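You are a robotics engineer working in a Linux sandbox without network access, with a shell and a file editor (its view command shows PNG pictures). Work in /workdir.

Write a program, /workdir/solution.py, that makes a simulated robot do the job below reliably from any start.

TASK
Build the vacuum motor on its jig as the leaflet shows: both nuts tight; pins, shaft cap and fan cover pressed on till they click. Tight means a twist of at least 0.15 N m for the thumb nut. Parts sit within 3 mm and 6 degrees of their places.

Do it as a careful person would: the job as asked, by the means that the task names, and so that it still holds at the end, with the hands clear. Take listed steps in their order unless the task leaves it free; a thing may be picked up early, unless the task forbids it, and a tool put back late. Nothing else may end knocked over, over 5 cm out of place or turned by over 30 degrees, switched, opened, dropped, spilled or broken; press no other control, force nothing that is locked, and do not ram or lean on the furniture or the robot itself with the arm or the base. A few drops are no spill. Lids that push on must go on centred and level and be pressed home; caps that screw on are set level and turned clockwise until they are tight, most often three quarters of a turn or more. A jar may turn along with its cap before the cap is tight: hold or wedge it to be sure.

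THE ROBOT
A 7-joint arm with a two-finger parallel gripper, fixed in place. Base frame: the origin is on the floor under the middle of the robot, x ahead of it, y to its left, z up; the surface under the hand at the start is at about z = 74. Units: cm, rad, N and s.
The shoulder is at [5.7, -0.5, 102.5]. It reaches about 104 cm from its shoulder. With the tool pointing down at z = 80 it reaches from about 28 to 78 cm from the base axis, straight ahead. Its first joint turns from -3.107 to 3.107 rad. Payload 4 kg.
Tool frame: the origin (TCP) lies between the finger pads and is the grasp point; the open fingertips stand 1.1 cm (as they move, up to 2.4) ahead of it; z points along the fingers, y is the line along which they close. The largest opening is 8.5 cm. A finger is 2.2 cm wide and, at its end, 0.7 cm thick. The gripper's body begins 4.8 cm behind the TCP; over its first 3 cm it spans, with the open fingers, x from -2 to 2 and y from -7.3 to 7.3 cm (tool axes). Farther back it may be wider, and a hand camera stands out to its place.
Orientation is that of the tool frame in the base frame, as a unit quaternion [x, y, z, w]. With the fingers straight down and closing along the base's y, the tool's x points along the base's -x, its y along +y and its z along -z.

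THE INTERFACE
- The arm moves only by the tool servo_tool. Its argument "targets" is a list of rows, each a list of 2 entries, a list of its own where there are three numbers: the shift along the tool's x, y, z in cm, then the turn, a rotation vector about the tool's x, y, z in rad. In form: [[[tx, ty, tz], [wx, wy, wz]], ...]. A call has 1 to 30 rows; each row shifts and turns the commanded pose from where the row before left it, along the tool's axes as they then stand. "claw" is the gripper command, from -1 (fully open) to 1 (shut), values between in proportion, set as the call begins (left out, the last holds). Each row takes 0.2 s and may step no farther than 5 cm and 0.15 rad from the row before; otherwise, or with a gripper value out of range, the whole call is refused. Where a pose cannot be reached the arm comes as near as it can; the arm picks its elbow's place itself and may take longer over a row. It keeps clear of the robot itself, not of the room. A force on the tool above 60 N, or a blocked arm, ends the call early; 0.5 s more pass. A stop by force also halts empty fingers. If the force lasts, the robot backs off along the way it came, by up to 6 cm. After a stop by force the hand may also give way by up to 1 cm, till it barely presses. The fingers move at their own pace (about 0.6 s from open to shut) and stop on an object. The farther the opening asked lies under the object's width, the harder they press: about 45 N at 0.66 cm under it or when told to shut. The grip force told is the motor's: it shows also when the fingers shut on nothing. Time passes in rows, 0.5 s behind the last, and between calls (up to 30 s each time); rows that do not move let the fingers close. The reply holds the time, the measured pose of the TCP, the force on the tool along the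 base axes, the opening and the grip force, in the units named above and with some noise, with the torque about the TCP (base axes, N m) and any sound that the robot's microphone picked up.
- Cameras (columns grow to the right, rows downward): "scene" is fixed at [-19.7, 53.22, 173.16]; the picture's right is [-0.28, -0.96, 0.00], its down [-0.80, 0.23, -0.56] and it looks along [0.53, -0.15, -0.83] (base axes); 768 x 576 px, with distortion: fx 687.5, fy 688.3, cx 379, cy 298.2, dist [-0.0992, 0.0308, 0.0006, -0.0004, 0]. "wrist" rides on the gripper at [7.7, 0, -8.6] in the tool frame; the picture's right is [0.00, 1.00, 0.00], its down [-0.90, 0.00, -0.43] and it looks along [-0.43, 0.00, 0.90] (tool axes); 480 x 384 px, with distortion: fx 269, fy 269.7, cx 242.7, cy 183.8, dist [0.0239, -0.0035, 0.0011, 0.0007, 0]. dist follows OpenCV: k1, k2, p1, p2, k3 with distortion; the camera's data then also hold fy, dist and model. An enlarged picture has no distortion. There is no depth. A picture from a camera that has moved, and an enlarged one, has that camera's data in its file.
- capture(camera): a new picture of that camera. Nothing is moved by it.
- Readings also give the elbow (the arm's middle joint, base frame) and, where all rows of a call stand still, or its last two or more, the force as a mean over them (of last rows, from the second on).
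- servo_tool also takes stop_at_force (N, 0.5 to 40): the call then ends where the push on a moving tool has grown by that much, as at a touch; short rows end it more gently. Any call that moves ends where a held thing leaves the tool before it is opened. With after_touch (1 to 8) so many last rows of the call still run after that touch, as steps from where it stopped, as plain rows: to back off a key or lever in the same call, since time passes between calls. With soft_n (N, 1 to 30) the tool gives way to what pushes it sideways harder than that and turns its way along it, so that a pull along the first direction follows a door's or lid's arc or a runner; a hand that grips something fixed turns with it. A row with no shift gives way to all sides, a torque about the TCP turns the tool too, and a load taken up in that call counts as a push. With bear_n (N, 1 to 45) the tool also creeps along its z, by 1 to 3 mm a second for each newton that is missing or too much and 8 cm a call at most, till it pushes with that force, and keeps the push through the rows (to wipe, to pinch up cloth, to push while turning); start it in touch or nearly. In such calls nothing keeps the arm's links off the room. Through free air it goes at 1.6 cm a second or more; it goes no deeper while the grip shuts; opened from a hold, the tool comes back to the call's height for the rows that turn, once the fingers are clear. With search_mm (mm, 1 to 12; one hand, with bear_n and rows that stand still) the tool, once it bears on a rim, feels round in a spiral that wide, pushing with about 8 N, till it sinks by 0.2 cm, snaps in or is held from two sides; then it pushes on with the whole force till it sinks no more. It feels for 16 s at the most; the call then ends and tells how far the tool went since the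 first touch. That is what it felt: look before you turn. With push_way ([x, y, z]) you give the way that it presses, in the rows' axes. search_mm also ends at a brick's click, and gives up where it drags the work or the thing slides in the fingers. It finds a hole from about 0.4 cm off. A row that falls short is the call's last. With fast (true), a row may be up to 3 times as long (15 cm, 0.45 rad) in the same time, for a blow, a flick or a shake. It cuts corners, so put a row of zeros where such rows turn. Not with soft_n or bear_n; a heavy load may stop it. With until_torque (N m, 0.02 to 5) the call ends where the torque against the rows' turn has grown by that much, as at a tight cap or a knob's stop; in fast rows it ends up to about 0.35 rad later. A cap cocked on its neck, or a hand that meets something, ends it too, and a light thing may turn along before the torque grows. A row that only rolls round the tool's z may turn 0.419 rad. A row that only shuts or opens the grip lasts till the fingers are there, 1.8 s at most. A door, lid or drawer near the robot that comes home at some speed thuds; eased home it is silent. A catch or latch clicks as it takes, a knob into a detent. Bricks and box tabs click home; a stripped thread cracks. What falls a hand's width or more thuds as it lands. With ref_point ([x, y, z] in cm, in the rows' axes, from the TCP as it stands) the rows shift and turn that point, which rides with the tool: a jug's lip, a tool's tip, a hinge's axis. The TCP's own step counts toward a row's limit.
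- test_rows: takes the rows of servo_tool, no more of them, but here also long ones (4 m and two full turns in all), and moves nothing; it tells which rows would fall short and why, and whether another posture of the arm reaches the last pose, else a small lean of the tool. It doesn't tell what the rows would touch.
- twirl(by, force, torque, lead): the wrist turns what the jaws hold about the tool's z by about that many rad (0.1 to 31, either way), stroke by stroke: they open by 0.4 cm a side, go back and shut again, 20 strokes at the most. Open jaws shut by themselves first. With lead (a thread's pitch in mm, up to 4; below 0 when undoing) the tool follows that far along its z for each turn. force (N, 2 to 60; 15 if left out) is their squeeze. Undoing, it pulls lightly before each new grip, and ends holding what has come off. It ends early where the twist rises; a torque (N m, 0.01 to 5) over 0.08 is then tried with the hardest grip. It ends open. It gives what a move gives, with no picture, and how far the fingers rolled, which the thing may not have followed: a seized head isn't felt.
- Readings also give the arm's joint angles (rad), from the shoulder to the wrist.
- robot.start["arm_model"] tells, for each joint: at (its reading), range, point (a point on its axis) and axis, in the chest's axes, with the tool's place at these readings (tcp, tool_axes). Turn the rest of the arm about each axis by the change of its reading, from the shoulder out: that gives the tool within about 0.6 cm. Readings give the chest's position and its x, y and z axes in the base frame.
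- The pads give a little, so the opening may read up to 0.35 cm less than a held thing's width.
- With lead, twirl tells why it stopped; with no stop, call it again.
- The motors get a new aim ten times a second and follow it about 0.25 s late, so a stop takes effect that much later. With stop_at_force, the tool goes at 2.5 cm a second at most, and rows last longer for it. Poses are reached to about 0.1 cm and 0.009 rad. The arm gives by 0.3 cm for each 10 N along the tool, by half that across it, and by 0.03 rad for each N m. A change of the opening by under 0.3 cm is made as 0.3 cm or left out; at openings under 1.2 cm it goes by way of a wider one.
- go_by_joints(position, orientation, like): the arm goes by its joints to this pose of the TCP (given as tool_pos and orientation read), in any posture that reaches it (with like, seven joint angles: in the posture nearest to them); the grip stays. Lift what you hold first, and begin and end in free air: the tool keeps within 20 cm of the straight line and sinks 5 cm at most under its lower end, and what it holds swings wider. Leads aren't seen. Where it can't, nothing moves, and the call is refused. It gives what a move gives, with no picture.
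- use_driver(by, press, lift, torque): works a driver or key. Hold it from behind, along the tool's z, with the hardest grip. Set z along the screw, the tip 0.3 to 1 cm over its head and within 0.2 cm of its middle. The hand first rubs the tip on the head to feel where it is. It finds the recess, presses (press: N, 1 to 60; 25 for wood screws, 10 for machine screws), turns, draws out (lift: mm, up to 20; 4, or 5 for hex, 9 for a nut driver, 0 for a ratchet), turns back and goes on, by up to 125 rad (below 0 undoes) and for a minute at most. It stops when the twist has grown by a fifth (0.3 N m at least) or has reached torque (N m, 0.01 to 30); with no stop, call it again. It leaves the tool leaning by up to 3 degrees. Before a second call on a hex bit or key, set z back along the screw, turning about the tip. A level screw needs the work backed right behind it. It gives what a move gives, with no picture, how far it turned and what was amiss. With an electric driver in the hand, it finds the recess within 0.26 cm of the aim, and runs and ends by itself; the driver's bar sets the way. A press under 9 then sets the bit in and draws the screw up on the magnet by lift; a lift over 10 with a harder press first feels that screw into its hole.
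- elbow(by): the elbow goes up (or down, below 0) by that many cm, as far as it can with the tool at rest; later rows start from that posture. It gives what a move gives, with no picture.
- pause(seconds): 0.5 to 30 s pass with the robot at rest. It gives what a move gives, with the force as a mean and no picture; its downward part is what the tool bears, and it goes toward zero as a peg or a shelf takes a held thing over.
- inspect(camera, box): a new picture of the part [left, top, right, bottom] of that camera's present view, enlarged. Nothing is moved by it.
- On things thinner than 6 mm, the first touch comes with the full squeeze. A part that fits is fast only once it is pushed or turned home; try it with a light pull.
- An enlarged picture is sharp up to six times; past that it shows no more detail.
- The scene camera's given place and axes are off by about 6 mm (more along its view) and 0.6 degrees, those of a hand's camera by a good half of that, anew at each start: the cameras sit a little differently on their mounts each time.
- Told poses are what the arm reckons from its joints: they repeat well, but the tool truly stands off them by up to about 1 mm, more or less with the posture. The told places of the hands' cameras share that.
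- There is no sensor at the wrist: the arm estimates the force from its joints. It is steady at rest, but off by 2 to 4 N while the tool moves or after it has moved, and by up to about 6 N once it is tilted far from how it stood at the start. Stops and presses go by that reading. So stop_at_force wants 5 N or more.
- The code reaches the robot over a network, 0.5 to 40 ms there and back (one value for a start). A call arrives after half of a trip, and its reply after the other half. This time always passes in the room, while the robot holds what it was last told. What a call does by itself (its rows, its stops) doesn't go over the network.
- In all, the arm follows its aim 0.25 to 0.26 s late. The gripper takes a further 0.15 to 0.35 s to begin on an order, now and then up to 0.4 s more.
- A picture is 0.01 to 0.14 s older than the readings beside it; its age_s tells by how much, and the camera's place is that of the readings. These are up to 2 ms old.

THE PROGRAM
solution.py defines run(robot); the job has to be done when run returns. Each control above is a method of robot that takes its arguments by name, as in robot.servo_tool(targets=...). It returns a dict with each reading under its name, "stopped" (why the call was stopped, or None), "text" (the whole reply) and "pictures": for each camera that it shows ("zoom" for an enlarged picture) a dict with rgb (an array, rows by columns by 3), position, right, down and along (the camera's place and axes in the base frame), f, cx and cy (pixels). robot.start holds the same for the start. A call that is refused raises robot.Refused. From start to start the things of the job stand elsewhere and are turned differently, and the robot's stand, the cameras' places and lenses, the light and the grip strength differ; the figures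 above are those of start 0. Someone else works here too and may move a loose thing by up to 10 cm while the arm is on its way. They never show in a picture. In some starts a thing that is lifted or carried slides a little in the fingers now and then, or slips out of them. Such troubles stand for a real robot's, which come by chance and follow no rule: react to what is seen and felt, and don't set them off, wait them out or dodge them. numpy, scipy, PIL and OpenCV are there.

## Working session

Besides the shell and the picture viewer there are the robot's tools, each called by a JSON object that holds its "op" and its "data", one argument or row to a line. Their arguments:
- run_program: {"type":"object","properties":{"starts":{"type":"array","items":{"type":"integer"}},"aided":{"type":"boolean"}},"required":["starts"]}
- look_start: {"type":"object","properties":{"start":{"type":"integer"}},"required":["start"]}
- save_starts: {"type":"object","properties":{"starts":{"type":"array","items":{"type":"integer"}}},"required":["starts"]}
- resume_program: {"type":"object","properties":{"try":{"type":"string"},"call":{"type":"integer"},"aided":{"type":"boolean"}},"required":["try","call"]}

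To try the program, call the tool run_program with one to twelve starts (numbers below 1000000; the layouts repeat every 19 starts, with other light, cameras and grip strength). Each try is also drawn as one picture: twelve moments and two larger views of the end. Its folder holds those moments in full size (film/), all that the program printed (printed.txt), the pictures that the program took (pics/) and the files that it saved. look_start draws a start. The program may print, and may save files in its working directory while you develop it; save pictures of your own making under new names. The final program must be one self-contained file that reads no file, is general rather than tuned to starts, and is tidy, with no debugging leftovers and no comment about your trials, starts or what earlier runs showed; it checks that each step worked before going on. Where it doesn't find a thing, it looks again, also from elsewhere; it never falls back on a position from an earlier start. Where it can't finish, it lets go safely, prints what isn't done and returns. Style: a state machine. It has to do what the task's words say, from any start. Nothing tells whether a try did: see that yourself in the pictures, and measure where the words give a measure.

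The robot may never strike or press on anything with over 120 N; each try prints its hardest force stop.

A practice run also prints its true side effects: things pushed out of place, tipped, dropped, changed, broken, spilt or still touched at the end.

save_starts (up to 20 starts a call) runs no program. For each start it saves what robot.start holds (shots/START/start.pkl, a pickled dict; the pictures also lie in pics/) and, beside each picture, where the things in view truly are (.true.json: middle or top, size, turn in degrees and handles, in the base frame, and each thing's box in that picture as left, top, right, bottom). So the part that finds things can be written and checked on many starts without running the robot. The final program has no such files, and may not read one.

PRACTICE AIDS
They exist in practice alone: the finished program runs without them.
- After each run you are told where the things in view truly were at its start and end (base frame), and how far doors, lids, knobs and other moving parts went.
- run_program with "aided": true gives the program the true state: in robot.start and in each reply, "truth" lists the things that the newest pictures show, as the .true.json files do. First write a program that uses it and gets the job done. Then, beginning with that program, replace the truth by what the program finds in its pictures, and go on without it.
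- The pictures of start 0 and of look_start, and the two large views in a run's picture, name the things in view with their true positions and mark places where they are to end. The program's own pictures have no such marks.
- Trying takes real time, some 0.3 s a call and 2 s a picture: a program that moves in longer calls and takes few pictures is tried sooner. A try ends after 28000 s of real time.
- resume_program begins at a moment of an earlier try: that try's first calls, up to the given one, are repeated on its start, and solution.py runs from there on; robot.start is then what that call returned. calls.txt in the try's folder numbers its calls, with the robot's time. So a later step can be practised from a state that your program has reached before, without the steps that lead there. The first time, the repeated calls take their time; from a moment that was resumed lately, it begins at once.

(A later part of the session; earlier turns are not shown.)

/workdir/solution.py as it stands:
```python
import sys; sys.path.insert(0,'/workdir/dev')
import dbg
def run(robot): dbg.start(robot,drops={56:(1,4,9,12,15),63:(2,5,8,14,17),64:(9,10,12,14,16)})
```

```bash
cd /workdir/dev; cat m9_plan.py
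```

```text
from m8_bench import *


# ---------------------------------------------------------------- how each part can be held

class Grip:
    """A way to hold a part. The pads close along y of frame and touch the patch that xs and zs span in it.

    lowest: how far down the upright part the fingertips may reach where it is built in; None for a grip that only
    serves to move it. flat: the pads meet faces that lie one way only, not a cylinder round the part's axis.
    hub: the part is wider farther down, so that lowest holds wherever it is put.
    play: how far the part may hang askew between the pads.
    """

    def __init__(self, width, xs, zs, lowest=None, frame=UPRIGHT, flat=False, hub=False, play=0.01):
        self.width, self.lowest, self.frame, self.flat, self.hub = width, lowest, frame, flat, hub
        self.play = np.array([0, 0, 0, play, 0, 0])
        self.patch = np.array([(x, 0, z) for x in np.unique(np.linspace(*xs, 5)) for z in np.linspace(*zs, 7)])


ENDWISE, CROSSWISE = spin(X, np.pi / 2), spin(Z, np.pi / 2)
GRIPS = {
    FRAME: [Grip(2.08, (3.3, 5.4), (1.8, 4.1), 1.0, flat=True, hub=True)],
    BEARING: [Grip(2.47, (0, 0), (0.05, 0.75), 0.05)],
    STATOR: [Grip(5.8, (-1.5, 1.5), (1.3, 3.7), 1.0, CROSSWISE, flat=True), Grip(6.45, (0, 0), (3.85, 4.55), flat=True)],
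    ROTOR: [Grip(0.8, (0, 0), (11.8, 13.7), 11.0), Grip(3.96, (0, 0), (4.7, 7.4), 3.7)],
    HOLDER: [Grip(2.0, (1.3, 2.3), (0.1, 1.3), 1.05, flat=True), Grip(1.4, (-1.2, -0.4), (0.1, 1.3), flat=True),
             Grip(1.4, (-2.6, -1.8), (0.1, 1.3), flat=True),
             Grip(5.8, (-0.5, 0.5), (0.3, 1.1), None, shift(-0.5) @ CROSSWISE, flat=True)],
    PIN: [Grip(1.17, (0, 0), (1.7, 2.55), 1.62), Grip(1.17, (0, 0), (1.6, 2.55), 0.85),
          Grip(2.6, (0, 0), (-0.1, 0.1), None, shift(z=1.3) @ ENDWISE)],
    BRACKET: [Grip(3.54, (0, 0), (2.2, 2.9), 2.25, hub=True)],
    NUT: [Grip(2.14, (0, 0), (0.9, 1.6), 1.1)],
    SPACER: [Grip(1.7, (0, 0), (0.1, 0.9), 0.2)],
    IMPELLER: [Grip(3.56, (0, 0), (1.2, 2.05), 1.2, hub=True)],
    COLLAR: [Grip(1.48, (0, 0), (0.3, 0.85), 0.45, hub=True), Grip(2.38, (0, 0), (0.0, 0.17))],
    CAP: [Grip(1.4, (0, 0), (0.8, 1.8), 0.7), Grip(2.0, (-0.4, 0.4), (-0.4, 0.4), None, shift(z=1.0) @ ENDWISE)],
    COVER: [Grip(4.34, (0, 0), (4.5, 5.4), 4.45, hub=True)],
    SEAL: [Grip(0.92, (0, 0), (0.1, 0.9), 0.5, shift(y=2.42), play=0.08)],
}


class Target:
    """Where a part is to go next. goals are pairs of a pose and its cost; way is the side from which the part comes,
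    in its own axes. entry: how far from the goal it meets what takes it, 0 on the mat. release: how far from the goal
    the fingers let it go. caught: from how near the goal it stays where it is if they let it go early.
    step: the leaflet's step, if the part is built in there. gap: how far the goals lie over the mat."""

    def __init__(self, goals, grips, way=Z, entry=0.0, release=0.0, caught=0.0, step=None, gap=0.0):
        self.goals, self.grips, self.way, self.step, self.gap = goals, grips, way, step, gap
        self.entry, self.release, self.caught = entry, release, caught


class Grasp:
    """A grip with the tool's pose on the part; the fingers come to it by spare wider than the part."""

    def __init__(self, grip, tool, cost, spare=1.0):
        self.grip, self.tool, self.cost = grip, tool, cost
        self.opening = min(grip.width + spare, WIDEST)
        self.let_go = max(grip.width + 0.5, 1.3)


class Move:
    """A part's way from where it lies to one of a target's goals."""

    def __init__(self, thing, grasp, target, goal, cost):
        self.thing, self.grasp, self.target, self.goal, self.cost = thing, grasp, target, goal, cost
        self.origin, self.sighted = thing.pose, np.eye(4)


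def turns_of(period, step=np.pi / 12):
    """The turns about z by multiples of the period, or in small steps all round where there is none."""
    return [spin(Z, angle) for angle in np.arange(0, 2 * np.pi - 0.01, period or step)]


def pad_seats(grip, frame, axes, limits, cramped):
    """Where the TCP goes so that the pads bear best on the patch, and how well they do (0 to 1); with cramped, the
    best for each of several shifts to the side.

    Each limit is a direction and the least level along it that the fingertips may reach."""
    patch, tip = carry(frame, grip.patch), tip_of(grip.width)
    middle = patch.mean(0)
    flat = (patch - middle) @ axes
    x, depth = (grid.ravel() for grid in np.meshgrid(np.arange(-1.5, 1.51, 0.05), np.arange(-0.4, 2.0, 0.05)))
    offsets = np.column_stack([x, np.zeros_like(x), tip - depth])
    corners = np.vstack([tip_corners(grip.width), tip_corners(min(grip.width + 1.0, WIDEST))])
    allowed = np.ones(len(x), bool)
    for way, least in limits:
        allowed &= middle @ way + (corners @ axes.T @ way).min() - offsets @ axes.T @ way >= least
    x, depth, offsets = x[allowed], depth[allowed], offsets[allowed]
    within = np.minimum(PAD - np.abs(x[:, None] + flat[:, 0]), depth[:, None] - flat[:, 2])
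    bite = np.sqrt(np.clip(within / 0.6, 0, 1)).mean(1)
    merit = bite - 0.02 * np.abs(x) - 0.01 * depth
    for aim in (-1.0, -0.75, -0.5, 0.0, 0.5, 0.75, 1.0) if cramped else (None,):
        if len(merit):
            best = np.argmax(merit - np.abs(x - aim) * 10 if cramped else merit)
            if bite[best] > 0.12:
                yield middle - axes @ offsets[best], bite[best]


def awkwardness(tool):
    """A cost for the hand's tilt and for a strained posture; endless where the arm can't be there."""
    tilt = np.arccos(np.clip(-tool[2, 2], -1, 1))
    if tilt > 1.35:
        return np.inf
    joints = joints_for(tool)
    strain = 0.08 * joints[6] ** 2 + 0.5 * max(0.4 - joints[5], 0) + 2 * max(joints[3] - 2.1, joints[5] - 1.45, 0)
    return tilt ** 2 + strain if slack(joints) >= 0 else np.inf


def grip_axes(thing, target):
    """The grips of the target, each with its frame on the thing, the hand's axes and a cost."""
    axis = thing.pose[:3, :3] @ target.way
    for grip in target.grips:
        rolls = (0.0, -0.25, 0.25) if grip.flat and not target.entry else (0.0,)
        for own_turn in turns_of(thing.kind.period * grip.flat):
            frame = thing.pose @ own_turn @ grip.frame
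            slope = abs(frame[2, 1])
            pitches = np.radians(np.arange(0, 360, 15)) if slope < 0.55 else ()
            for roll, pitch, flip in product(rolls, pitches, (0.0, np.pi) if grip.flat else (0.0,)):
                axes = frame[:3, :3] @ turn(Y * pitch) @ turn(Z * flip) @ turn(X * roll)
                if -axes[2, 2] > 0.22 and axes[:, 2] @ axis < 0.01:
                    yield grip, frame, axes, 12 * abs(roll) + 1.5 * slope + 0.5 * (grip.lowest is None)


def grasps_of(thing, target, cramped=False):
    """All the ways to take the thing where it lies that also let it be put at the target; with cramped, also those
    that hold it off the pads' middle or come to it with less to spare."""
    floor, axis = thing.skin[:, 2].min(), thing.pose[:3, :3] @ target.way
    for grip, frame, axes, cost in grip_axes(thing, target):
        lowest = grip.lowest if target.entry or grip.hub else (thing.kind.skin @ target.way).min() + 0.1 - target.gap
        limits = [(Z, floor + 0.08), (axis, thing.pose[:3, 3] @ axis + lowest)]
        for place, bite in pad_seats(grip, frame, axes, limits, cramped):
            for spare in (1.0, 0.5) if cramped else (1.0,):
                yield Grasp(grip, inverse(thing.pose) @ pose(place, axes), cost + 0.8 * (1 - bite) + 1 - spare, spare)


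class Planner:
    """Weighs the ways to move one thing among the others."""

    def __init__(self, bench, thing, others):
        self.bench, self.thing, self.others, self.known = bench, thing, others, {}

    def strain(self, tool):
        """A cost for the arm's posture, and for a pose at which something has gone wrong before."""
        key = tuple(np.round(tool[:3].ravel(), 1) + 0.0)
            self.known[key] = awkwardness(tool) + sum(0.4 + 1.5 * (np.abs(old - tool)[:3, :3].max() < 0.45)
                                                      for old in self.bench.shunned if apart(old, tool) < 3)

    def crowding(self, tool, grip, opening, steps, things):
        """A cost for coming near things at that pose and on the way to it."""
        key = (grip, opening, len(things), *np.round(tool[:3].ravel(), 1) + 0.0)
            gap = clearance(tool, grip.width, self.others, self.bench.floor, 0.4)
            for step in steps:
                if gap > 0.06:
                    gap = min(gap, clearance(pose(step) @ tool, opening, things, self.bench.floor, 0.4))
            self.known[key] = 3 * (0.4 - gap) if gap > 0.06 else np.inf

    def taking(self, grasp):
        return self.crowding(self.thing.pose @ grasp.tool, grasp.grip, grasp.opening, [0 * Z, 1.5 * Z, 4 * Z],
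                             self.others + [self.thing])

    def putting(self, grasp, target, goal):
        back = goal[:3, :3] @ target.way * (target.entry - target.release + 1.0)
        return self.crowding(goal @ pose(target.way * target.release) @ grasp.tool, grasp.grip, grasp.let_go,
                             [0 * Z, back / 2, back, 4 * Z], self.others)

    def best(self, target, held=None, cramped=False):
        """The best move to the target, or None; held is the grasp where the fingers have the thing already.

        The costs are added up stage by stage, always for the choice that is cheapest so far."""
        least = min((cost for _, cost in target.goals), default=np.inf)
        short, queue, tickets = pose(target.way * target.release), [], counter()

        def offer(cost, stage, grasp, goal=None):
            if np.isfinite(cost):
                heappush(queue, (cost, next(tickets), stage, grasp, goal))

        if held:
            offer(least, "goals", held)
        for grasp in () if held else grasps_of(self.thing, target, cramped):
            offer(least + grasp.cost + self.strain(self.thing.pose @ grasp.tool), "taking", grasp)
        while queue:
            cost, _, stage, grasp, goal = heappop(queue)
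            if stage == "taking":
                offer(cost + self.taking(grasp), "goals", grasp)
            elif stage == "goals":
                for goal, more in target.goals:
                    offer(cost - least + more + self.strain(goal @ short @ grasp.tool), "putting", grasp, goal)
            elif stage == "putting":
                offer(cost + self.putting(grasp, target, goal), "done", grasp, goal)
            else:
                return Move(self.thing, grasp, target, goal, cost)
        return None

    def hardship(self, cramped=False):
        """The cost of the easiest way to pick the thing up."""
        thing, least = self.thing, np.inf
        grasps = grasps_of(thing, Target([], GRIPS[thing.kind], thing.pose[2, :3]), cramped)
        costs = [(grasp.cost + self.strain(thing.pose @ grasp.tool), grasp) for grasp in grasps]
        for cost, grasp in sorted(costs, key=lambda pair: pair[0]):
            if cost < least:
                least = min(least, cost + self.taking(grasp))
        return least

    def stuck(self):
        return np.isinf(self.hardship()) and np.isinf(self.hardship(cramped=True))

    def halt(self, target, spots=4):
        """The best move of the thing, as it lies, to a free place from which it can go on to the target, or None;
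        and the cost of going on from there."""
        thing, known = self.thing, {}
        if self.stuck():
            return None, np.inf

        def onward(goal):
            axis = goal[:3, 2] if thing.kind.period == 0 else goal[:3, :2].ravel()
            key = (*np.round(carry(goal, thing.kind.middle)), *np.round(axis, 1) + 0.0)
            if key not in known:
                move = Planner(self.bench, Thing(thing.kind, goal), self.others).best(target)
                known[key] = move.cost if move else np.inf
            return known[key]

        rest = at_rest(thing, self.bench.floor)
        settles = rest[2, :3] @ thing.pose[2, :3] > 0.8 or thing.kind in (ROTOR, PIN)
        halt = on_the_mat(self.bench, thing, rest if settles else thing.pose, spots=spots)
        halt.goals = [(goal, cost + 2 * min(onward(goal), 8.0)) for goal, cost in halt.goals]
        move = self.best(halt) or self.best(halt, cramped=True)
        return move, onward(move.goal) if move else np.inf


def free_spots(bench, thing, most):
    """Places on the mat, handy to the arm and with room round them, other than where the thing lies."""
    cells = CELLS[::3, ::3].reshape(-1, 3)
    reach = np.linalg.norm((cells - SHOULDER)[:, :2], axis=1)
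    size = np.linalg.norm((thing.skin - thing.middle)[:, :2], axis=1).max()
    edge = ndimage.distance_transform_edt(bench.table)[::3, ::3].ravel() * MAP_CELL - size
    usable = (reach > 40) & (reach < 70) & (edge > 3) & (np.linalg.norm(cells - thing.middle, axis=1) > 5)
    usable &= np.abs(heading((cells - SHOULDER).T)) < FARTHEST_LEFT
    cells, reach, room = cells[usable], reach[usable], edge[usable]
    for other in bench.things(but=thing):
        room = np.minimum(room, np.min([other.distance(cells + Z * z) for z in (0.5, 1.7, 5.0)], axis=0) - size)
    costs = (0.25 * np.maximum(6 - room, 0) + ((reach - 54) / 16) ** 2
             + 0.1 * np.maximum(20 + size - np.linalg.norm(cells - bench.jig.middle, axis=1), 0)
             + np.linalg.norm(cells - thing.middle, axis=1) / 100)
    spots = []
    for k in np.argsort(costs):
        if room[k] > 1.2 and all(np.linalg.norm(cells[k] - spot) > 6 for spot, _ in spots):
            spots.append((np.append(cells[k, :2], bench.floor), costs[k]))
        if len(spots) == most:
            break
    return spots


def on_the_mat(bench, thing, rest, gap=0.0, spots=4):
    """The target of putting the thing down somewhere free, to lie as in the pose rest; a gap under it leaves the
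    fingertips room."""
    rest = shift(z=gap) @ thing.kind.settled(pose(axes=rest[:3, :3]))
    goals = [(pose(spot) @ yaw @ rest, cost) for spot, cost in free_spots(bench, thing, spots)
             for yaw in turns_of(0.0, np.pi / 6)]
    return Target(goals, GRIPS[thing.kind], rest[2, :3], gap=gap)
```

```bash
cd /workdir/dev; cat ma_build.py
```

```text
from m9_plan import *


# ---------------------------------------------------------------- the skills

ON_TABLE = np.array([0.4, 0.4, 0.04, 0.0, 0.0, 0.16])
ON_JIG = np.array([0.07, 0.07, 0.04, 0.0, 0.0, 0.01])
IN_PLACE = np.array([0.15, 0.15, 0.3, 0.04, 0.04, 0.03])
ASKEW = np.array([1.0, 1.0, 0.8, 0.15, 0.15, 0.15])
JUST_TAKEN = np.array([0.1, 0.06, 0.015, 0.0, 0.004, 0.01])
IN_HAND = np.array([0.06, 0.03, 0.015, 0.0, 0.02, 0.01])
SLID = np.array([0.5, 0.05, 0.5, 0.03, 0.25, 0.12])
PRESS_FACES = {BEARING: (0.8, 1.3), PIN: (2.59, 0.0), CAP: (2.0, 0.0), COVER: (4.3, 4.9), SEAL: (0.95, 4.8)}
LOOKALIKES = {BRACKET: turns_of(0.0, np.pi / 6)[1:6], CAP: [shift(z=2.0) @ INVERTED],
              PIN: [shift(z=4.09) @ INVERTED]}
HARDEST_PRESS = 52.0
NUT_LEAD, NUT_TORQUE, NUT_WAIST = 0.8, 0.25, 1.2


class Ruined(Trouble):
    """The work is no longer on its jig."""


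class Worker:
    """Looks at, takes, puts in and fastens one part."""

    def __init__(self, arm, bench):
        self.arm, self.bench = arm, bench
        self.grip = self.tracing = self.pressed_across = None

    def locate(self, thing):
        """Looks at a loose part from close by, and if need be from another side; tells whether it is there."""
        bench, pictures, tumbled = self.bench, [], thing in self.bench.tumbled
        outlooks = sorted(bench.outlooks(thing), key=lambda look: look[0] + 1.5 * angle_between(look[1], Z))
        aside = [look for look in outlooks if angle_between(look[1], outlooks[0][1]) > (0.5 if tumbled else 0.35)]
        for _, _, tool in outlooks[:1] + aside[:1]:
            bench.travel(tool)
            pictures.append(self.arm.picture_of(thing, 3.0 if tumbled else 1.5))
            if not tumbled and self.recognise(thing, pictures[-1:]) > SEEN:
                return True
        return tumbled and self.make_out(thing, pictures)

    def recognise(self, thing, pictures):
        """Fits a part that lies as it was thought to, or as something that looks much like that. Gives how well the
        pictures bear it out."""
        others = self.bench.things(but=thing)
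        place, borne = coloured_fit(thing, pictures, ON_TABLE, others)
        for change in LOOKALIKES.get(thing.kind, ()):
            other, better = coloured_fit(Thing(thing.kind, thing.pose @ change), pictures, ON_TABLE, others)
            place, borne = (other, better) if better > borne + 0.02 else (place, borne)
        if borne > SEEN:
            thing.pose = place
        return borne

    def make_out(self, thing, pictures):
        """Finds how a part lies that has fallen or toppled; tells whether it is there."""
        bench, borne = self.bench, self.recognise(thing, pictures)
        place, better = hunt(thing.kind, pictures, thing.middle, 2.0, bench.things(but=thing), bench.floor)
        if better > max(borne + 0.05, MADE_OUT):
            loose = Thing(thing.kind, place)
            flat = Thing(thing.kind, at_rest(loose, bench.floor))
            near = np.abs(flat.skin - loose.skin).max() < 0.35
            thing.pose = flat.pose if near and self.recognise(flat, pictures) > SEEN else place
        elif borne <= SEEN:
            return False
        bench.tumbled.remove(thing)
        return True

    def take(self, thing, grasp):
        arm, bench, name = self.arm, self.bench, thing.kind.name
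        arm.open_to(grasp.opening)
        bench.travel(raised(thing.pose @ grasp.tool, 4.0))
        place, borne = fit(thing, [arm.picture_of(thing)], ON_TABLE * 0.4, bench.things())
        if borne < SEEN:
            raise Trouble(f"the {name} doesn't show under the fingers")
        thing.pose, goal = place, place @ grasp.tool
        if arm.move(shift(z=1.5) @ goal, within=0.5, stop_at_force=15) or arm.move(goal, 0.15, 0.5, stop_at_force=12):
            raise Trouble(f"the fingers met something on their way to the {name}")
        arm.open_to(0.0)
        aside = (inverse(arm.pose) @ thing.pose @ grasp.tool)[1, 3]
        thing.pose, self.grip = pose(-aside * arm.pose[:3, 1]) @ thing.pose, grasp.grip
        if not -0.38 < arm.opening - grasp.grip.width < 0.28 + 0.1 * grasp.grip.width or not self.trace(thing):
            arm.open_to(grasp.opening)
            raise Trouble(f"the fingers did not get the {name}")
        arm.held, arm.held_width = thing, grasp.grip.width

    def lift(self):
        """Lifts the held part clear of what it lay on or stood in."""
        thing, others = self.arm.held, self.bench.things(but=self.arm.held)
        clear = (z for z in (3, 5, 8, 11, 14) if gap_between(Thing(thing.kind, shift(z=z) @ thing.pose), others, 1) > 0.3)
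        self.arm.rise(next(clear, 3))

    def glance(self, thing):
        """A picture of the part in the fingers, the other things, the pads' pose, and that pose turned to the ray
        from the camera, along which the picture tells least."""
        picture, pads = self.arm.picture_of(thing, 1.2), self.arm.pose @ shift(z=tip_of(self.grip.width) - 0.6)
        ray = carry(inverse(pads), picture.eye[:3, 3])
        return picture, self.bench.things(but=thing), pads, pads @ spin(Y, np.arctan2(-ray[0], -ray[2]))

    def trace(self, thing):
        """Measures how the fingers have taken the part, and keeps how it looks there; tells whether it shows."""
        picture, others, _, along_ray = self.glance(thing)
        place, borne = fit(thing, [picture], ON_TABLE / 2, others)
        if borne > max(fit(thing, [picture], JUST_TAKEN, others, along_ray)[1] + 0.15, 0.5):
            thing.pose = place
        thing.pose, borne = fit(thing, [picture], JUST_TAKEN + self.grip.play, others, along_ray)
        self.tracing = traced(thing, picture, others) if borne > SEEN else None
        return borne > SEEN

    def look_in_hand(self, thing):
        """Measures how the part sits in the fingers, going by how it looked when it was taken. Gives how well the
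        picture bears that out, and whether the part has slid."""
        (picture, others, pads, along_ray), before = self.glance(thing), thing.pose
        near = fit(Thing(self.tracing, before), [picture], IN_HAND + self.grip.play, others, along_ray)
        far = fit(Thing(self.tracing, before), [picture], SLID + self.grip.play, others, pads)
        thing.pose, borne = far if far[1] > max(near[1] + 0.12, 0.45) else near
        change = step_of(inverse(pads) @ thing.pose @ inverse(before) @ pads)
        return borne, np.linalg.norm(change[:3]) > 0.3 or np.linalg.norm(change[3:]) > 0.1

    def sight(self, things, pictures):
        """The small motion that brings things which stand together in line with the pictures, and how well those bear
        it out."""
        others = [other for other in self.bench.things() if other not in things]
        motion, borne = fit(Thing(Assembly(things), np.eye(4)), pictures, ON_JIG, others)
        return motion if borne > SEEN else np.eye(4), borne

    def tool_for(self, target, goal, height):
        """The tool's pose that has the held part that far from its goal."""
        return goal @ pose(target.way * height) @ inverse(self.arm.held.pose) @ self.arm.pose

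    def hover(self, target, goal):
        """The tool's pose that has the held part short of its goal, and so far that nothing hides it from the camera."""
        arm, others = self.arm, self.bench.things(but=self.arm.held)
        points = carry(inverse(arm.pose) @ arm.held.pose, self.tracing.edges[:, :3])
        near, *farther = (self.tool_for(target, goal, target.entry + more) for more in (2, 4, 6, 8, 11))
        tools = [near] + [tool for tool in farther if np.isfinite(awkwardness(tool))
                          and clearance(tool, arm.opening, others, self.bench.floor) > 0.3]
        return max(tools, key=lambda tool: min(in_sight(carry(tool, points), (tool @ arm.mount)[:3, 3], others).mean(), 0.9))

    def insert(self, target, goal):
        """Takes the held part in, feeling round for the way if it sticks; tells whether it may be let go."""
        arm, way = self.arm, goal[:3, :3] @ target.way
        depth = target.entry - target.release
        end = target.release - 0.22 * (depth < 0.3) if target.release else -0.4
        enough = target.caught if target.step and target.step.finish == "press" else target.release + min(0.3, depth / 4)

        def height():
            return offsets(arm.held.pose, goal, target.way)[0]

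        for above, pace in ((1.1, 0.6), (0.4, 0.4)):
            if height() > target.entry + above:
                arm.move(self.tool_for(target, goal, target.entry + above), pace=pace, stop_at_force=15)
        arm.run(straight_path(arm.aim, self.tool_for(target, goal, end), 0.3), stop_at_force=10)
        if not target.entry:
            return height() < 0.45
        for search in ({},) if depth < 0.5 else ({}, {"search_mm": 3}, {"search_mm": 5}):
            for _ in range(3):
                before = height()
                if before > enough:
                    arm.bear(-way, 12, 0.4 if search else 1.0, **search)
                if height() > before - 0.15:
                    break
                if height() > enough:
                    arm.feel(way * (end - height()), 10, 0.3)
        return height() < max(enough, target.caught) and offsets(arm.held.pose, goal, target.way)[1] < 0.8

    def let_go(self, grasp):
        self.arm.open_to(grasp.let_go)
        self.arm.move(raised(self.arm.aim, 4.0), within=1.0, pace=1.5)

    def shed(self, grasp):
        """After a slip: where the fingers still have the part by some end, sets it down."""
        arm = self.arm
        arm.open_to(0.0)
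        if arm.opening > 0.25:
            arm.feel(-Z * (arm.pose[2, 3] - self.bench.floor - 2.5), 8)
            arm.open_to(grasp.opening)

    def screw(self, goal):
        """Takes the nut that stands on its rod afresh from straight above and runs it down; tells whether it is
        tight, so that a second try turns it no farther."""
        arm = self.arm
        arm.open_to(self.grip.width + 0.9)
        point = goal[:3, 3] + Z * (NUT_WAIST + tip_of(self.grip.width))

        def set_tips(above):
            tool = pose(point + Z * above, between(arm.aim[:3, 2], -Z) @ arm.aim[:3, :3])
            arm.move(tool, 0.12 + above, 0.4, stop_at_force=12)
            return apart(arm.pose, tool) < 0.5 and not arm.fell_short

        set_tips(1.0)
        for _ in range(7):
            if not set_tips(0.0):
                break
            reply = arm.note(arm.robot.twirl(by=31.0, lead=NUT_LEAD, torque=NUT_TORQUE))
            if "torque" in (reply["stopped"] or "") and reply["fingers rolled"] < 0.5:
                return True
            if arm.opening < self.grip.width / 2:
                break
        return False

    def pressing_pose(self, thing, goal, again):
        """The tool's pose with the fingertips on the seated part: clear of other things, with one finger on the side
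        that stands high, and if it is pressed again, across the way they stood before."""
        bench, (face, opening) = self.bench, PRESS_FACES[thing.kind]
        point, others = carry(goal, Z * face), bench.things(but=thing)

        def merit(tool):
            room = min(clearance(shift(z=z) @ tool, opening, others, bench.floor, 0.5) for z in (0.3, 2, 5))
            same = abs(tool[:3, 1] @ self.pressed_across) if again else 0.0
            return room - 0.3 * awkwardness(tool) + 3 * abs(tool[:3, 1] @ thing.pose[:3, 2]) - 0.15 * same

        tool = max((pose(point + Z * tip_of(opening), hand_axes(heading(point - SHOULDER) + yaw))
                    for yaw in np.linspace(-2.4, 2.4, 49)), key=merit)
        self.pressed_across = tool[:3, 1]
        return tool, opening

    def press(self, thing, goal, clicks, again):
        """Presses the part down with the fingertips, harder and harder, till it clicks or sits and sinks no more;
        tells whether it did."""
        arm, heard, (tool, opening) = self.arm, self.arm.clicks, self.pressing_pose(thing, goal, again)
        over = max(thing.pose[2, 3] - goal[2, 3], 0) + 0.7
        arm.open_to(opening)
        self.bench.travel(shift(z=over + 4) @ tool)
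        arm.move(shift(z=over + 0.7) @ tool, stop_at_force=10)
        arm.move(shift(z=over) @ tool, pace=0.4, stop_at_force=10)
        arm.feel(-Z * (over + 0.4), 8, 0.3)
        heights, pushed = [np.inf, np.inf], np.zeros(3)
        for _ in range(18 + int(over / 0.3)):
            off, force = arm.pose[:3, 3] - tool[:3, 3], np.array(arm.reply["wrist_force"])
            heights.append(off[2])
            seated = not clicks and heights[-1] < 0.22 and heights[-3] - heights[-1] < 0.06
            if seated or arm.clicks > heard or force[2] > HARDEST_PRESS:
                break
            way = (0.015 * force - 0.5 * off) * [1, 1, 0] - 0.3 * Z
            if arm.creep(way)["stopped"]:
                pushed = np.zeros(3)
                break
            pushed = pushed + way
        arm.creep(0.6 * Z - pushed, 0.5)
        if thing.kind is not BEARING:
            arm.open_to(opening + 0.6)
        arm.rise(3.0 + over)
        return seated or arm.clicks > heard

    def examine(self, thing, goal, target, base):
        """Looks at a part that was put on base, from two sides. Gives the motion that brings base in line with the
        pictures, and the part's pose in them; None for that where it doesn't show near its goal."""
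        bench, pictures = self.bench, []
        outlooks = bench.outlooks(thing)
        pairs = [(a[0] + b[0] - 1.5 * min(angle_between(a[1], b[1]), 0.75), a[2], b[2]) for a in outlooks for b in outlooks]
        for tool in sorted(min(pairs, key=lambda pair: pair[0])[1:], key=lambda tool: apart(tool, self.arm.pose)):
            bench.travel(tool)
            pictures.append(self.arm.picture_of(thing, max(4.5 - thing.kind.radius, 1.0)))
        (motion, shown), others = self.sight(base, pictures), bench.things(but=thing)
        guesses = [Thing(thing.kind, motion @ goal @ pose(target.way * height))
                   for height in np.linspace(0, target.entry, 2 + int(target.entry))]
        fits = [coloured_fit(guess, pictures, IN_PLACE, others) for guess in guesses]
        if max(borne for _, borne in fits) < 0.5:
            fits += [coloured_fit(Thing(thing.kind, fit(guess, pictures, ASKEW, others)[0]), pictures, IN_PLACE, others)
                     for guess in guesses]
        place, borne = max(fits, key=lambda pair: pair[1] * (offsets(pair[0], motion @ goal, target.way)[0] > -0.5))
        if borne <= SEEN and shown < 0.12:
            raise Ruined(f"neither the {thing.kind.name} shows nor what it was put on")
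        return motion, place if borne > SEEN else None
```

```bash
cd /workdir/dev; cat mb_job.py; cat use.sh
```

```text
from ma_build import *


# ---------------------------------------------------------------- the leaflet's steps

class Step:
    """One part to build in. place is its pose on the end frame; entry, caught, release and way are those of its Target.

    finish: what makes it fast: "press", "click" (pressed till it clicks) or "screw".
    """

    def __init__(self, name, kind, place, entry, caught, release=0.0, way=Z, finish=None):
        self.name, self.kind, self.place, self.way, self.finish = name, kind, place, way, finish
        self.entry, self.caught, self.release = entry, caught, release


HALF_TURN = spin(Z, np.pi)
STEPS = [
    Step("end frame", FRAME, shift(), 1.2, 0.7),
    Step("lower bearing", BEARING, shift(z=0.9), 0.7, 1.0, 0.68, finish="press"),
    Step("stator", STATOR, shift(z=4.35), 6.6, 5.5),
    Step("rotor", ROTOR, shift(z=0.5), 8.5, 1.6),
    Step("first brush holder", HOLDER, shift(*PIN_HOLE, 2.36), 4.2, 1.5, way=X),
    Step("second brush holder", HOLDER, HALF_TURN @ shift(*PIN_HOLE, 2.36), 4.2, 1.5, way=X),
    Step("first lock pin", PIN, shift(*PIN_HOLE, 2.66), 1.5, 1.0, 0.55, finish="click"),
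    Step("second lock pin", PIN, shift(*-PIN_HOLE, 2.66), 1.5, 1.0, 0.55, finish="click"),
    Step("fan bracket", BRACKET, shift(z=8.2), 4.6, 1.5),
    Step("upper bearing", BEARING, shift(z=10.5), 3.9, 3.5, 0.72, finish="press"),
    Step("first thumb nut", NUT, shift(*ROD, 10.29), 1.4, 0.9, 0.2, finish="screw"),
    Step("second thumb nut", NUT, shift(*-ROD, 10.29), 1.4, 0.9, 0.2, finish="screw"),
    Step("spacer", SPACER, shift(z=11.3), 3.1, 2.65),
    Step("impeller", IMPELLER, shift(z=12.3), 2.1, 1.5),
    Step("collar", COLLAR, shift(z=12.5), 1.9, 1.6, 1.55),
    Step("shaft cap", CAP, shift(z=13.42), 1.0, 0.65, 0.45, finish="click"),
    Step("fan cover", COVER, shift(z=10.0), 4.6, 0.8, 0.3, finish="click"),
    Step("inlet seal", SEAL, shift(z=14.38), 1.1, 1.1, 0.75, finish="press"),
]
MOST_SETBACKS, MOST_MOVES, MOST_PRESSES = 7, 14, 4


class BadHold(Trouble):
    """The part can't be put in as it sits in the fingers."""


class Job:
    """The state machine. Each state is a method that does its part and returns the next state; where something
    goes wrong, it raises Trouble, which leads to the state recover."""

    def __init__(self, robot):
        self.robot, self.arm = robot, Arm(robot)
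        self.bench = Bench(self.arm)
        self.worker = Worker(self.arm, self.bench)
        self.todo = list(STEPS)
        self.in_the_way = []
        self.part = self.move = self.lost = self.trouble = None
        self.setbacks = self.moves = self.presses = self.set_downs = self.clicks = 0
        self.surveyed = self.fast = False

    def run(self, state):
        while state:
            try:
                state = state()
            except (Trouble, self.robot.Refused, ArithmeticError, LookupError, ValueError, cv2.error) as trouble:
                print(f"{self.todo[0].name}: {trouble}")
                self.trouble, self.setbacks = trouble, self.setbacks + 1
                state = self.recover if self.setbacks < MOST_SETBACKS + 3 else None
        print("Not done: " + ", ".join(step.name for step in self.todo) if self.todo else "The motor is built.")

    # ------------------------------------------------------------ what the states go by

    @property
    def base(self):
        """The things on which the present move puts its part."""
        if self.move.target.step:
            return self.bench.built or [self.bench.jig]
        return [self.bench.stand]

    def place_of(self, step):
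        frame = self.bench.built[0].pose if self.bench.built else self.bench.jig.pose @ shift(z=PLATE_TOP)
        return frame @ step.place

    def target_for(self, part):
        """Where the part goes next: into the work, or first to where it stands the right way up."""
        kind, up = part.kind, part.pose[2, 2]
        if up > 0.8:
            step = next(step for step in self.todo if step.kind is kind)
            goals = [(self.place_of(step) @ own_turn, 0.0) for own_turn in turns_of(kind.period)]
            return Target(goals, GRIPS[kind][:1], step.way, step.entry, step.release, step.caught, step)
        if up > -0.5 and kind in (ROTOR, PIN):
            return self.socket(kind)
        return self.righting(part)

    def righting(self, part):
        """The target of turning the part upright, or as far toward that as one move can."""
        bench, up = self.bench, part.pose[2, 2]
        tipping = np.cross(Z, part.pose[:3, 2] if up > -0.95 else SHOULDER - part.middle)
        own_turn = spin(Z, np.pi / 2 - heading(tipping @ part.pose[:3, :3]))
        rest = (UPRIGHT if up > -0.2 else LEANING if up > -0.75 else LYING) @ own_turn
        for gap in (0.0,) if part.kind is CAP and up > -0.2 else (0.0, 0.5, 1.0):
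            target = on_the_mat(bench, part, rest, gap)
            move = Planner(bench, part, []).best(target)
            if move and move.cost < 3.6:
                break
        return target

    def socket(self, kind):
        """The target of standing the rotor or a pin in the stand, so that it can be taken from above."""
        seats, entry, release = ([(*SOCKET, 0.42)], 2.8, 0.0) if kind is ROTOR else ([(*at, 1.65) for at in PIN_RESTS], 1.5, 0.8)
        seats = [self.bench.stand.pose @ shift(*seat) for seat in seats]
        others = [other for other in self.bench.loose if other is not self.part]
        goals = [(seat @ own_turn, 0.0) for seat in seats for own_turn in turns_of(0.0)
                 if gap_between(Thing(kind, seat), others, 0.2) >= 0.2]
        return Target(goals, GRIPS[kind][1:2], Z, entry, release, 1.0)

    def hinders(self, part):
        """Whether the part lies where the work will be, or would be hard to take once the work has grown."""
        bench, fixtures = self.bench, [thing for thing in self.bench.things() if thing not in self.bench.loose]
        work = [Thing(step.kind, self.place_of(step)) for step in STEPS]
        before = work[:max(k for k, step in enumerate(STEPS) if step.kind is part.kind)]
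        return bool(before) and (gap_between(part, work, 1.5) < 1.5 or Planner(bench, part, fixtures + before).hardship()
                                 >= Planner(bench, part, fixtures).hardship() + 0.6)

    def next_move(self, planner, target):
        """The part's move to the target, or to a free place if it is in the way or goes on more easily from there."""
        move = None if self.part in self.in_the_way else planner.best(target)
        if move is None or move.cost > (1.8 if target.step else 3.0 if target.entry else 4.0):
            halt, onward = planner.halt(target)
            if self.part in self.in_the_way or onward + 1.2 < (move.cost if move else np.inf):
                return halt
        return move

    def blocker(self, target):
        """The loose part that most likely keeps the present one from getting to the target."""
        bench, part = self.bench, self.part
        spots = np.array([part.middle] + [goal[:3, 3] for goal, _ in target.goals[:1]])
        near = sorted((other for other in bench.loose if other not in self.in_the_way + [part]),
                      key=lambda other: other.distance(spots).min())[:4]
        stuck = Planner(bench, part, bench.things(but=part)).stuck()
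        for gone in [[other] for other in near] + [near[:2], near] if near else ():
            planner = Planner(bench, part, [thing for thing in bench.things(but=part) if thing not in gone])
            if not planner.stuck() and (stuck or planner.best(target) or np.isfinite(planner.halt(target, spots=1)[1])):
                return gone[0]
        if part in self.in_the_way:
            self.in_the_way.remove(part)
        raise Trouble(f"there is no way to move the {part.kind.name}")

    def lose(self, part):
        """Gives up the part's place. It is looked for round there, unless that was a mere guess after an earlier loss."""
        if self.lost is None or part not in self.bench.tumbled:
            self.lost = part
        self.bench.lose(part)
        return self.search

    # ------------------------------------------------------------ the states

    def survey(self):
        """Finds the fixtures and the parts, and measures the camera against the jig."""
        bench, pictures = self.bench, []
        for offset in (0.0, 0.23):
            overview = self.arm.overview()
            if bench.leaflet is None:
                bench.find_leaflet(overview)
            bench.map_table(pictures + [overview])
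            pictures += bench.sweep(offset)
            if not bench.find_fixtures(pictures):
                continue
            if self.arm.mounts is not None:
                bench.calibrate(pictures)
            bench.find_missing(pictures)
            if bench.leaflet and not bench.missing:
                break
        if not bench.find_fixtures(pictures):
            raise Trouble("the jig and its stand don't show")
        bench.map_table(pictures)
        self.in_the_way, self.surveyed = [part for part in bench.loose if self.hinders(part)], True
        return self.choose

    def choose(self):
        """Settles which part is handled next."""
        bench, self.move = self.bench, None
        if not self.todo:
            return None
        self.in_the_way = [part for part in self.in_the_way if part in bench.loose]
        place = self.place_of(self.todo[0])
        parts = self.in_the_way[-1:] or [part for part in bench.loose if part.kind is self.todo[0].kind]
        if not parts:
            return self.search
        self.part = self.part if self.part in parts else min(parts, key=lambda part: apart(part.pose, place))
        return self.locate

    def locate(self):
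        self.bench.merits.pop(self.part, None)
        if not self.worker.locate(self.part):
            self.bench.ghosts.append(self.part)
            return self.lose(self.part)
        self.lost = None
        return self.plan

    def search(self):
        """Looks for a part that has gone: round where it was last, from several sides, then all over the bench."""
        bench, known = self.bench, list(self.bench.loose)
        kind = self.lost.kind if self.lost else self.todo[0].kind
        count = bench.missing.count(kind)
        for _ in bench.comb(kind, self.lost and self.lost.middle, 0.16 * (self.setbacks % 3)):
            if bench.missing.count(kind) < count:
                self.in_the_way += [part for part in bench.loose if part not in known and not bench.built and self.hinders(part)]
                return self.choose
        bench.ghosts.clear()
        self.lost = self.lost if kind is self.todo[0].kind else None
        raise Trouble(f"the {kind.name} doesn't show anywhere")

    def plan(self):
        """Plans the part's next move: straight on, by way of a handier place, or after a neighbour has made room."""
        part, self.moves = self.part, self.moves + 1
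        if self.moves > MOST_MOVES + 3 * len(self.bench.loose) * (not self.bench.built):
            return self.give_up
        target = self.target_for(part)
        move = self.next_move(Planner(self.bench, part, self.bench.things(but=part)), target)
        if move is None:
            self.in_the_way.append(self.blocker(target))
            return self.choose
        self.move, self.presses, self.set_downs, self.fast, self.clicks = move, 0, 0, False, self.arm.clicks
        return self.grasp

    def grasp(self):
        move = self.move
        self.worker.take(self.part, move.grasp)
        height, aside, _ = offsets(self.part.pose, move.goal, move.target.way)
        if move.target.step and aside < 0.3 and -0.5 < height < move.target.entry - 0.3:
            return self.insert
        self.worker.lift()
        return self.carry

    def carry(self):
        """Takes the part over its goal, and looks there at both."""
        arm, bench, worker = self.arm, self.bench, self.worker
        for _ in range(3):
            move = self.move
            bench.travel(worker.hover(move.target, move.goal))
            borne, slid = worker.look_in_hand(self.part)
            if borne < LIKELY:
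                raise BadHold(f"the {self.part.kind.name} doesn't show as it was taken")
            if not slid:
                break
            held = Grasp(move.grasp.grip, inverse(self.part.pose) @ arm.pose, 0.0)
            other = Planner(bench, self.part, bench.things(but=self.part)).best(move.target, held)
            if other is None:
                raise BadHold(f"the {self.part.kind.name} has slid too far in the fingers")
            move.grasp, move.goal = held, other.goal
        near = worker.tool_for(move.target, move.goal, move.target.entry + 2.0)
        if apart(arm.pose, near) > 1.0:
            bench.travel(near)
        if move.target.entry:
            move.sighted, _ = worker.sight(self.base, [arm.picture(Assembly(self.base).skin)])
        return self.insert

    def insert(self):
        move = self.move
        if not self.worker.insert(move.target, move.sighted @ move.goal):
            raise Trouble(f"the {self.part.kind.name} doesn't go in" if move.target.entry else "the place isn't free")
        return self.release

    def release(self):
        step = self.move.target.step
        if step and step.finish == "screw":
            self.fast = self.worker.screw(self.move.sighted @ self.move.goal)
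            self.arm.rise(5.0)
        else:
            self.worker.let_go(self.move.grasp)
        if self.move.target.entry:
            return self.check
        self.part.pose, gap = shift(z=-self.move.target.gap) @ self.move.goal, self.move.target.gap
        if gap or min(abs(rest[2, 2] - self.part.pose[2, 2]) for rest in (UPRIGHT, self.part.kind.rests[0])) > 0.02:
            self.bench.tumbled.add(self.part)
        if self.part in self.in_the_way:
            self.in_the_way.remove(self.part)
        return self.choose

    def check(self):
        """Looks at how the part sits, and goes on, presses it, or takes it up again."""
        part, move, step = self.part, self.move, self.move.target.step
        motion, place = self.worker.examine(part, move.goal, move.target, self.base)
        if place is None:
            self.setbacks += 1
            return self.lose(part)
        part.pose = inverse(motion) @ place
        if not step:
            part.pose = place
            return self.plan
        height, aside, tilt = offsets(part.pose @ pose(part.kind.middle), move.goal @ pose(part.kind.middle), step.way)
        self.follow(motion)
        pressed = step.finish in ("press", "click") and self.presses < MOST_PRESSES and (not self.fast or height > 0.2)
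        if aside > 0.3 + 0.05 * height * pressed or tilt > (0.16 if pressed else 0.09):
            raise Trouble(f"the {part.kind.name} sits askew")
        if pressed:
            return self.press
        if height > 0.28 or (step.finish == "screw" and not self.fast):
            raise Trouble(f"the {part.kind.name} isn't home")
        return self.accept

    def follow(self, motion):
        """Takes over how far the work has shifted and turned within its play on the jig."""
        if self.bench.built:
            motion = shift(*motion[:2, 3]) @ spin(Z, heading(motion[:3, 0]))
            for thing in self.bench.built + [self.part]:
                thing.pose = motion @ thing.pose
            self.move.goal = motion @ self.move.goal

    def press(self):
        clicks, self.presses = self.todo[0].finish == "click", self.presses + 1
        self.fast = self.worker.press(self.part, self.move.goal, clicks, self.presses > 1)
        self.fast = self.fast or (clicks and self.arm.clicks > self.clicks)
        return self.check

    def accept(self):
        bench, part, step = self.bench, self.part, self.todo.pop(0)
        off = inverse(self.move.goal) @ part.pose
        part.pose = self.move.goal @ (UPRIGHT if bench.built else shift(*off[:2, 3]) @ spin(Z, heading(off[:3, 0])))
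        bench.loose.remove(part)
        bench.built.append(part)
        bench.shunned.clear()
        self.setbacks = self.moves = 0
        print(f"{step.name}: done")
        return self.choose

    def recover(self):
        """Gets the hand clear after a setback, and settles where to go on from."""
        arm, move, part = self.arm, self.move, self.part
        if move and not isinstance(self.trouble, Dropped):
            self.bench.shunned.append(arm.pose)
        if arm.held:
            height, aside, _ = offsets(part.pose, move.goal, move.target.way)
            if aside < 1.5 and height < move.target.entry + 1.0:
                arm.move(pose(move.goal[:3, :3] @ move.target.way * (move.target.entry + 1.5 - height)) @ arm.aim, 1.0, 1.0)
            again = move.target.entry and self.setbacks % 3 and self.setbacks < MOST_SETBACKS
            return self.carry if again and not isinstance(self.trouble, BadHold) else self.put_down
        if isinstance(self.trouble, Dropped):
            self.worker.shed(move.grasp)
        arm.rise(4.0)
        if self.setbacks >= MOST_SETBACKS or isinstance(self.trouble, Ruined):
            return self.give_up
        if not self.surveyed:
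            return self.survey
        return self.retrace if isinstance(self.trouble, Dropped) else self.choose

    def retrace(self):
        """Looks for a part that has slipped out: at its goal or where it came from if it was over either."""
        part, move = self.part, self.move
        self.bench.ghosts.clear()
        if move.target.entry and offsets(part.pose, move.goal, move.target.way)[1] < 2.5:
            return self.check
        if np.linalg.norm((part.pose - move.origin)[:2, 3]) > 2.5:
            return self.lose(part)
        part.pose = move.origin
        self.bench.tumbled.add(part)
        return self.locate

    def put_down(self):
        """Sets the held part down where it can be taken afresh; where no such place can be reached, straight down."""
        bench, part = self.bench, self.part
        held = Grasp(self.move.grasp.grip, inverse(part.pose) @ self.arm.pose, 0.0)
        targets = ([self.socket(part.kind)] if part.kind in (ROTOR, PIN) else []) + [
            on_the_mat(bench, part, rest @ own_turn) for rest in (UPRIGHT, LYING)
            if part.kind.rests_as(rest)
            for own_turn in (turns_of(0.0, np.pi / 6) if abs(rest[2, 2]) < 0.5 else [UPRIGHT])]
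        moves = [move for target in targets if (move := Planner(bench, part, bench.things(but=part)).best(target, held))]
        self.set_downs += 1
        if moves and self.set_downs < 3:
            move = self.move = min(moves, key=lambda move: move.cost)
            bench.travel(self.worker.tool_for(move.target, move.goal, move.target.entry + 3.0))
            self.worker.insert(move.target, move.goal)
            place = move.goal
        else:
            self.arm.feel(-Z * (self.arm.pose[2, 3] - bench.floor), 8)
            place = part.pose
        self.worker.let_go(held)
        part.pose = place
        bench.tumbled.add(part)
        return self.give_up if self.setbacks >= MOST_SETBACKS else self.choose

    def give_up(self):
        self.arm.rise(6.0)
        return None


def run(robot):
    job = Job(robot)
    job.run(job.survey)
#!/bin/bash
# use.sh "args to dbg.start"
cat > /workdir/solution.py <<EOT
import sys; sys.path.insert(0,'/workdir/dev')
import dbg
def run(robot): dbg.start(robot${1:+,$1})
EOT
```

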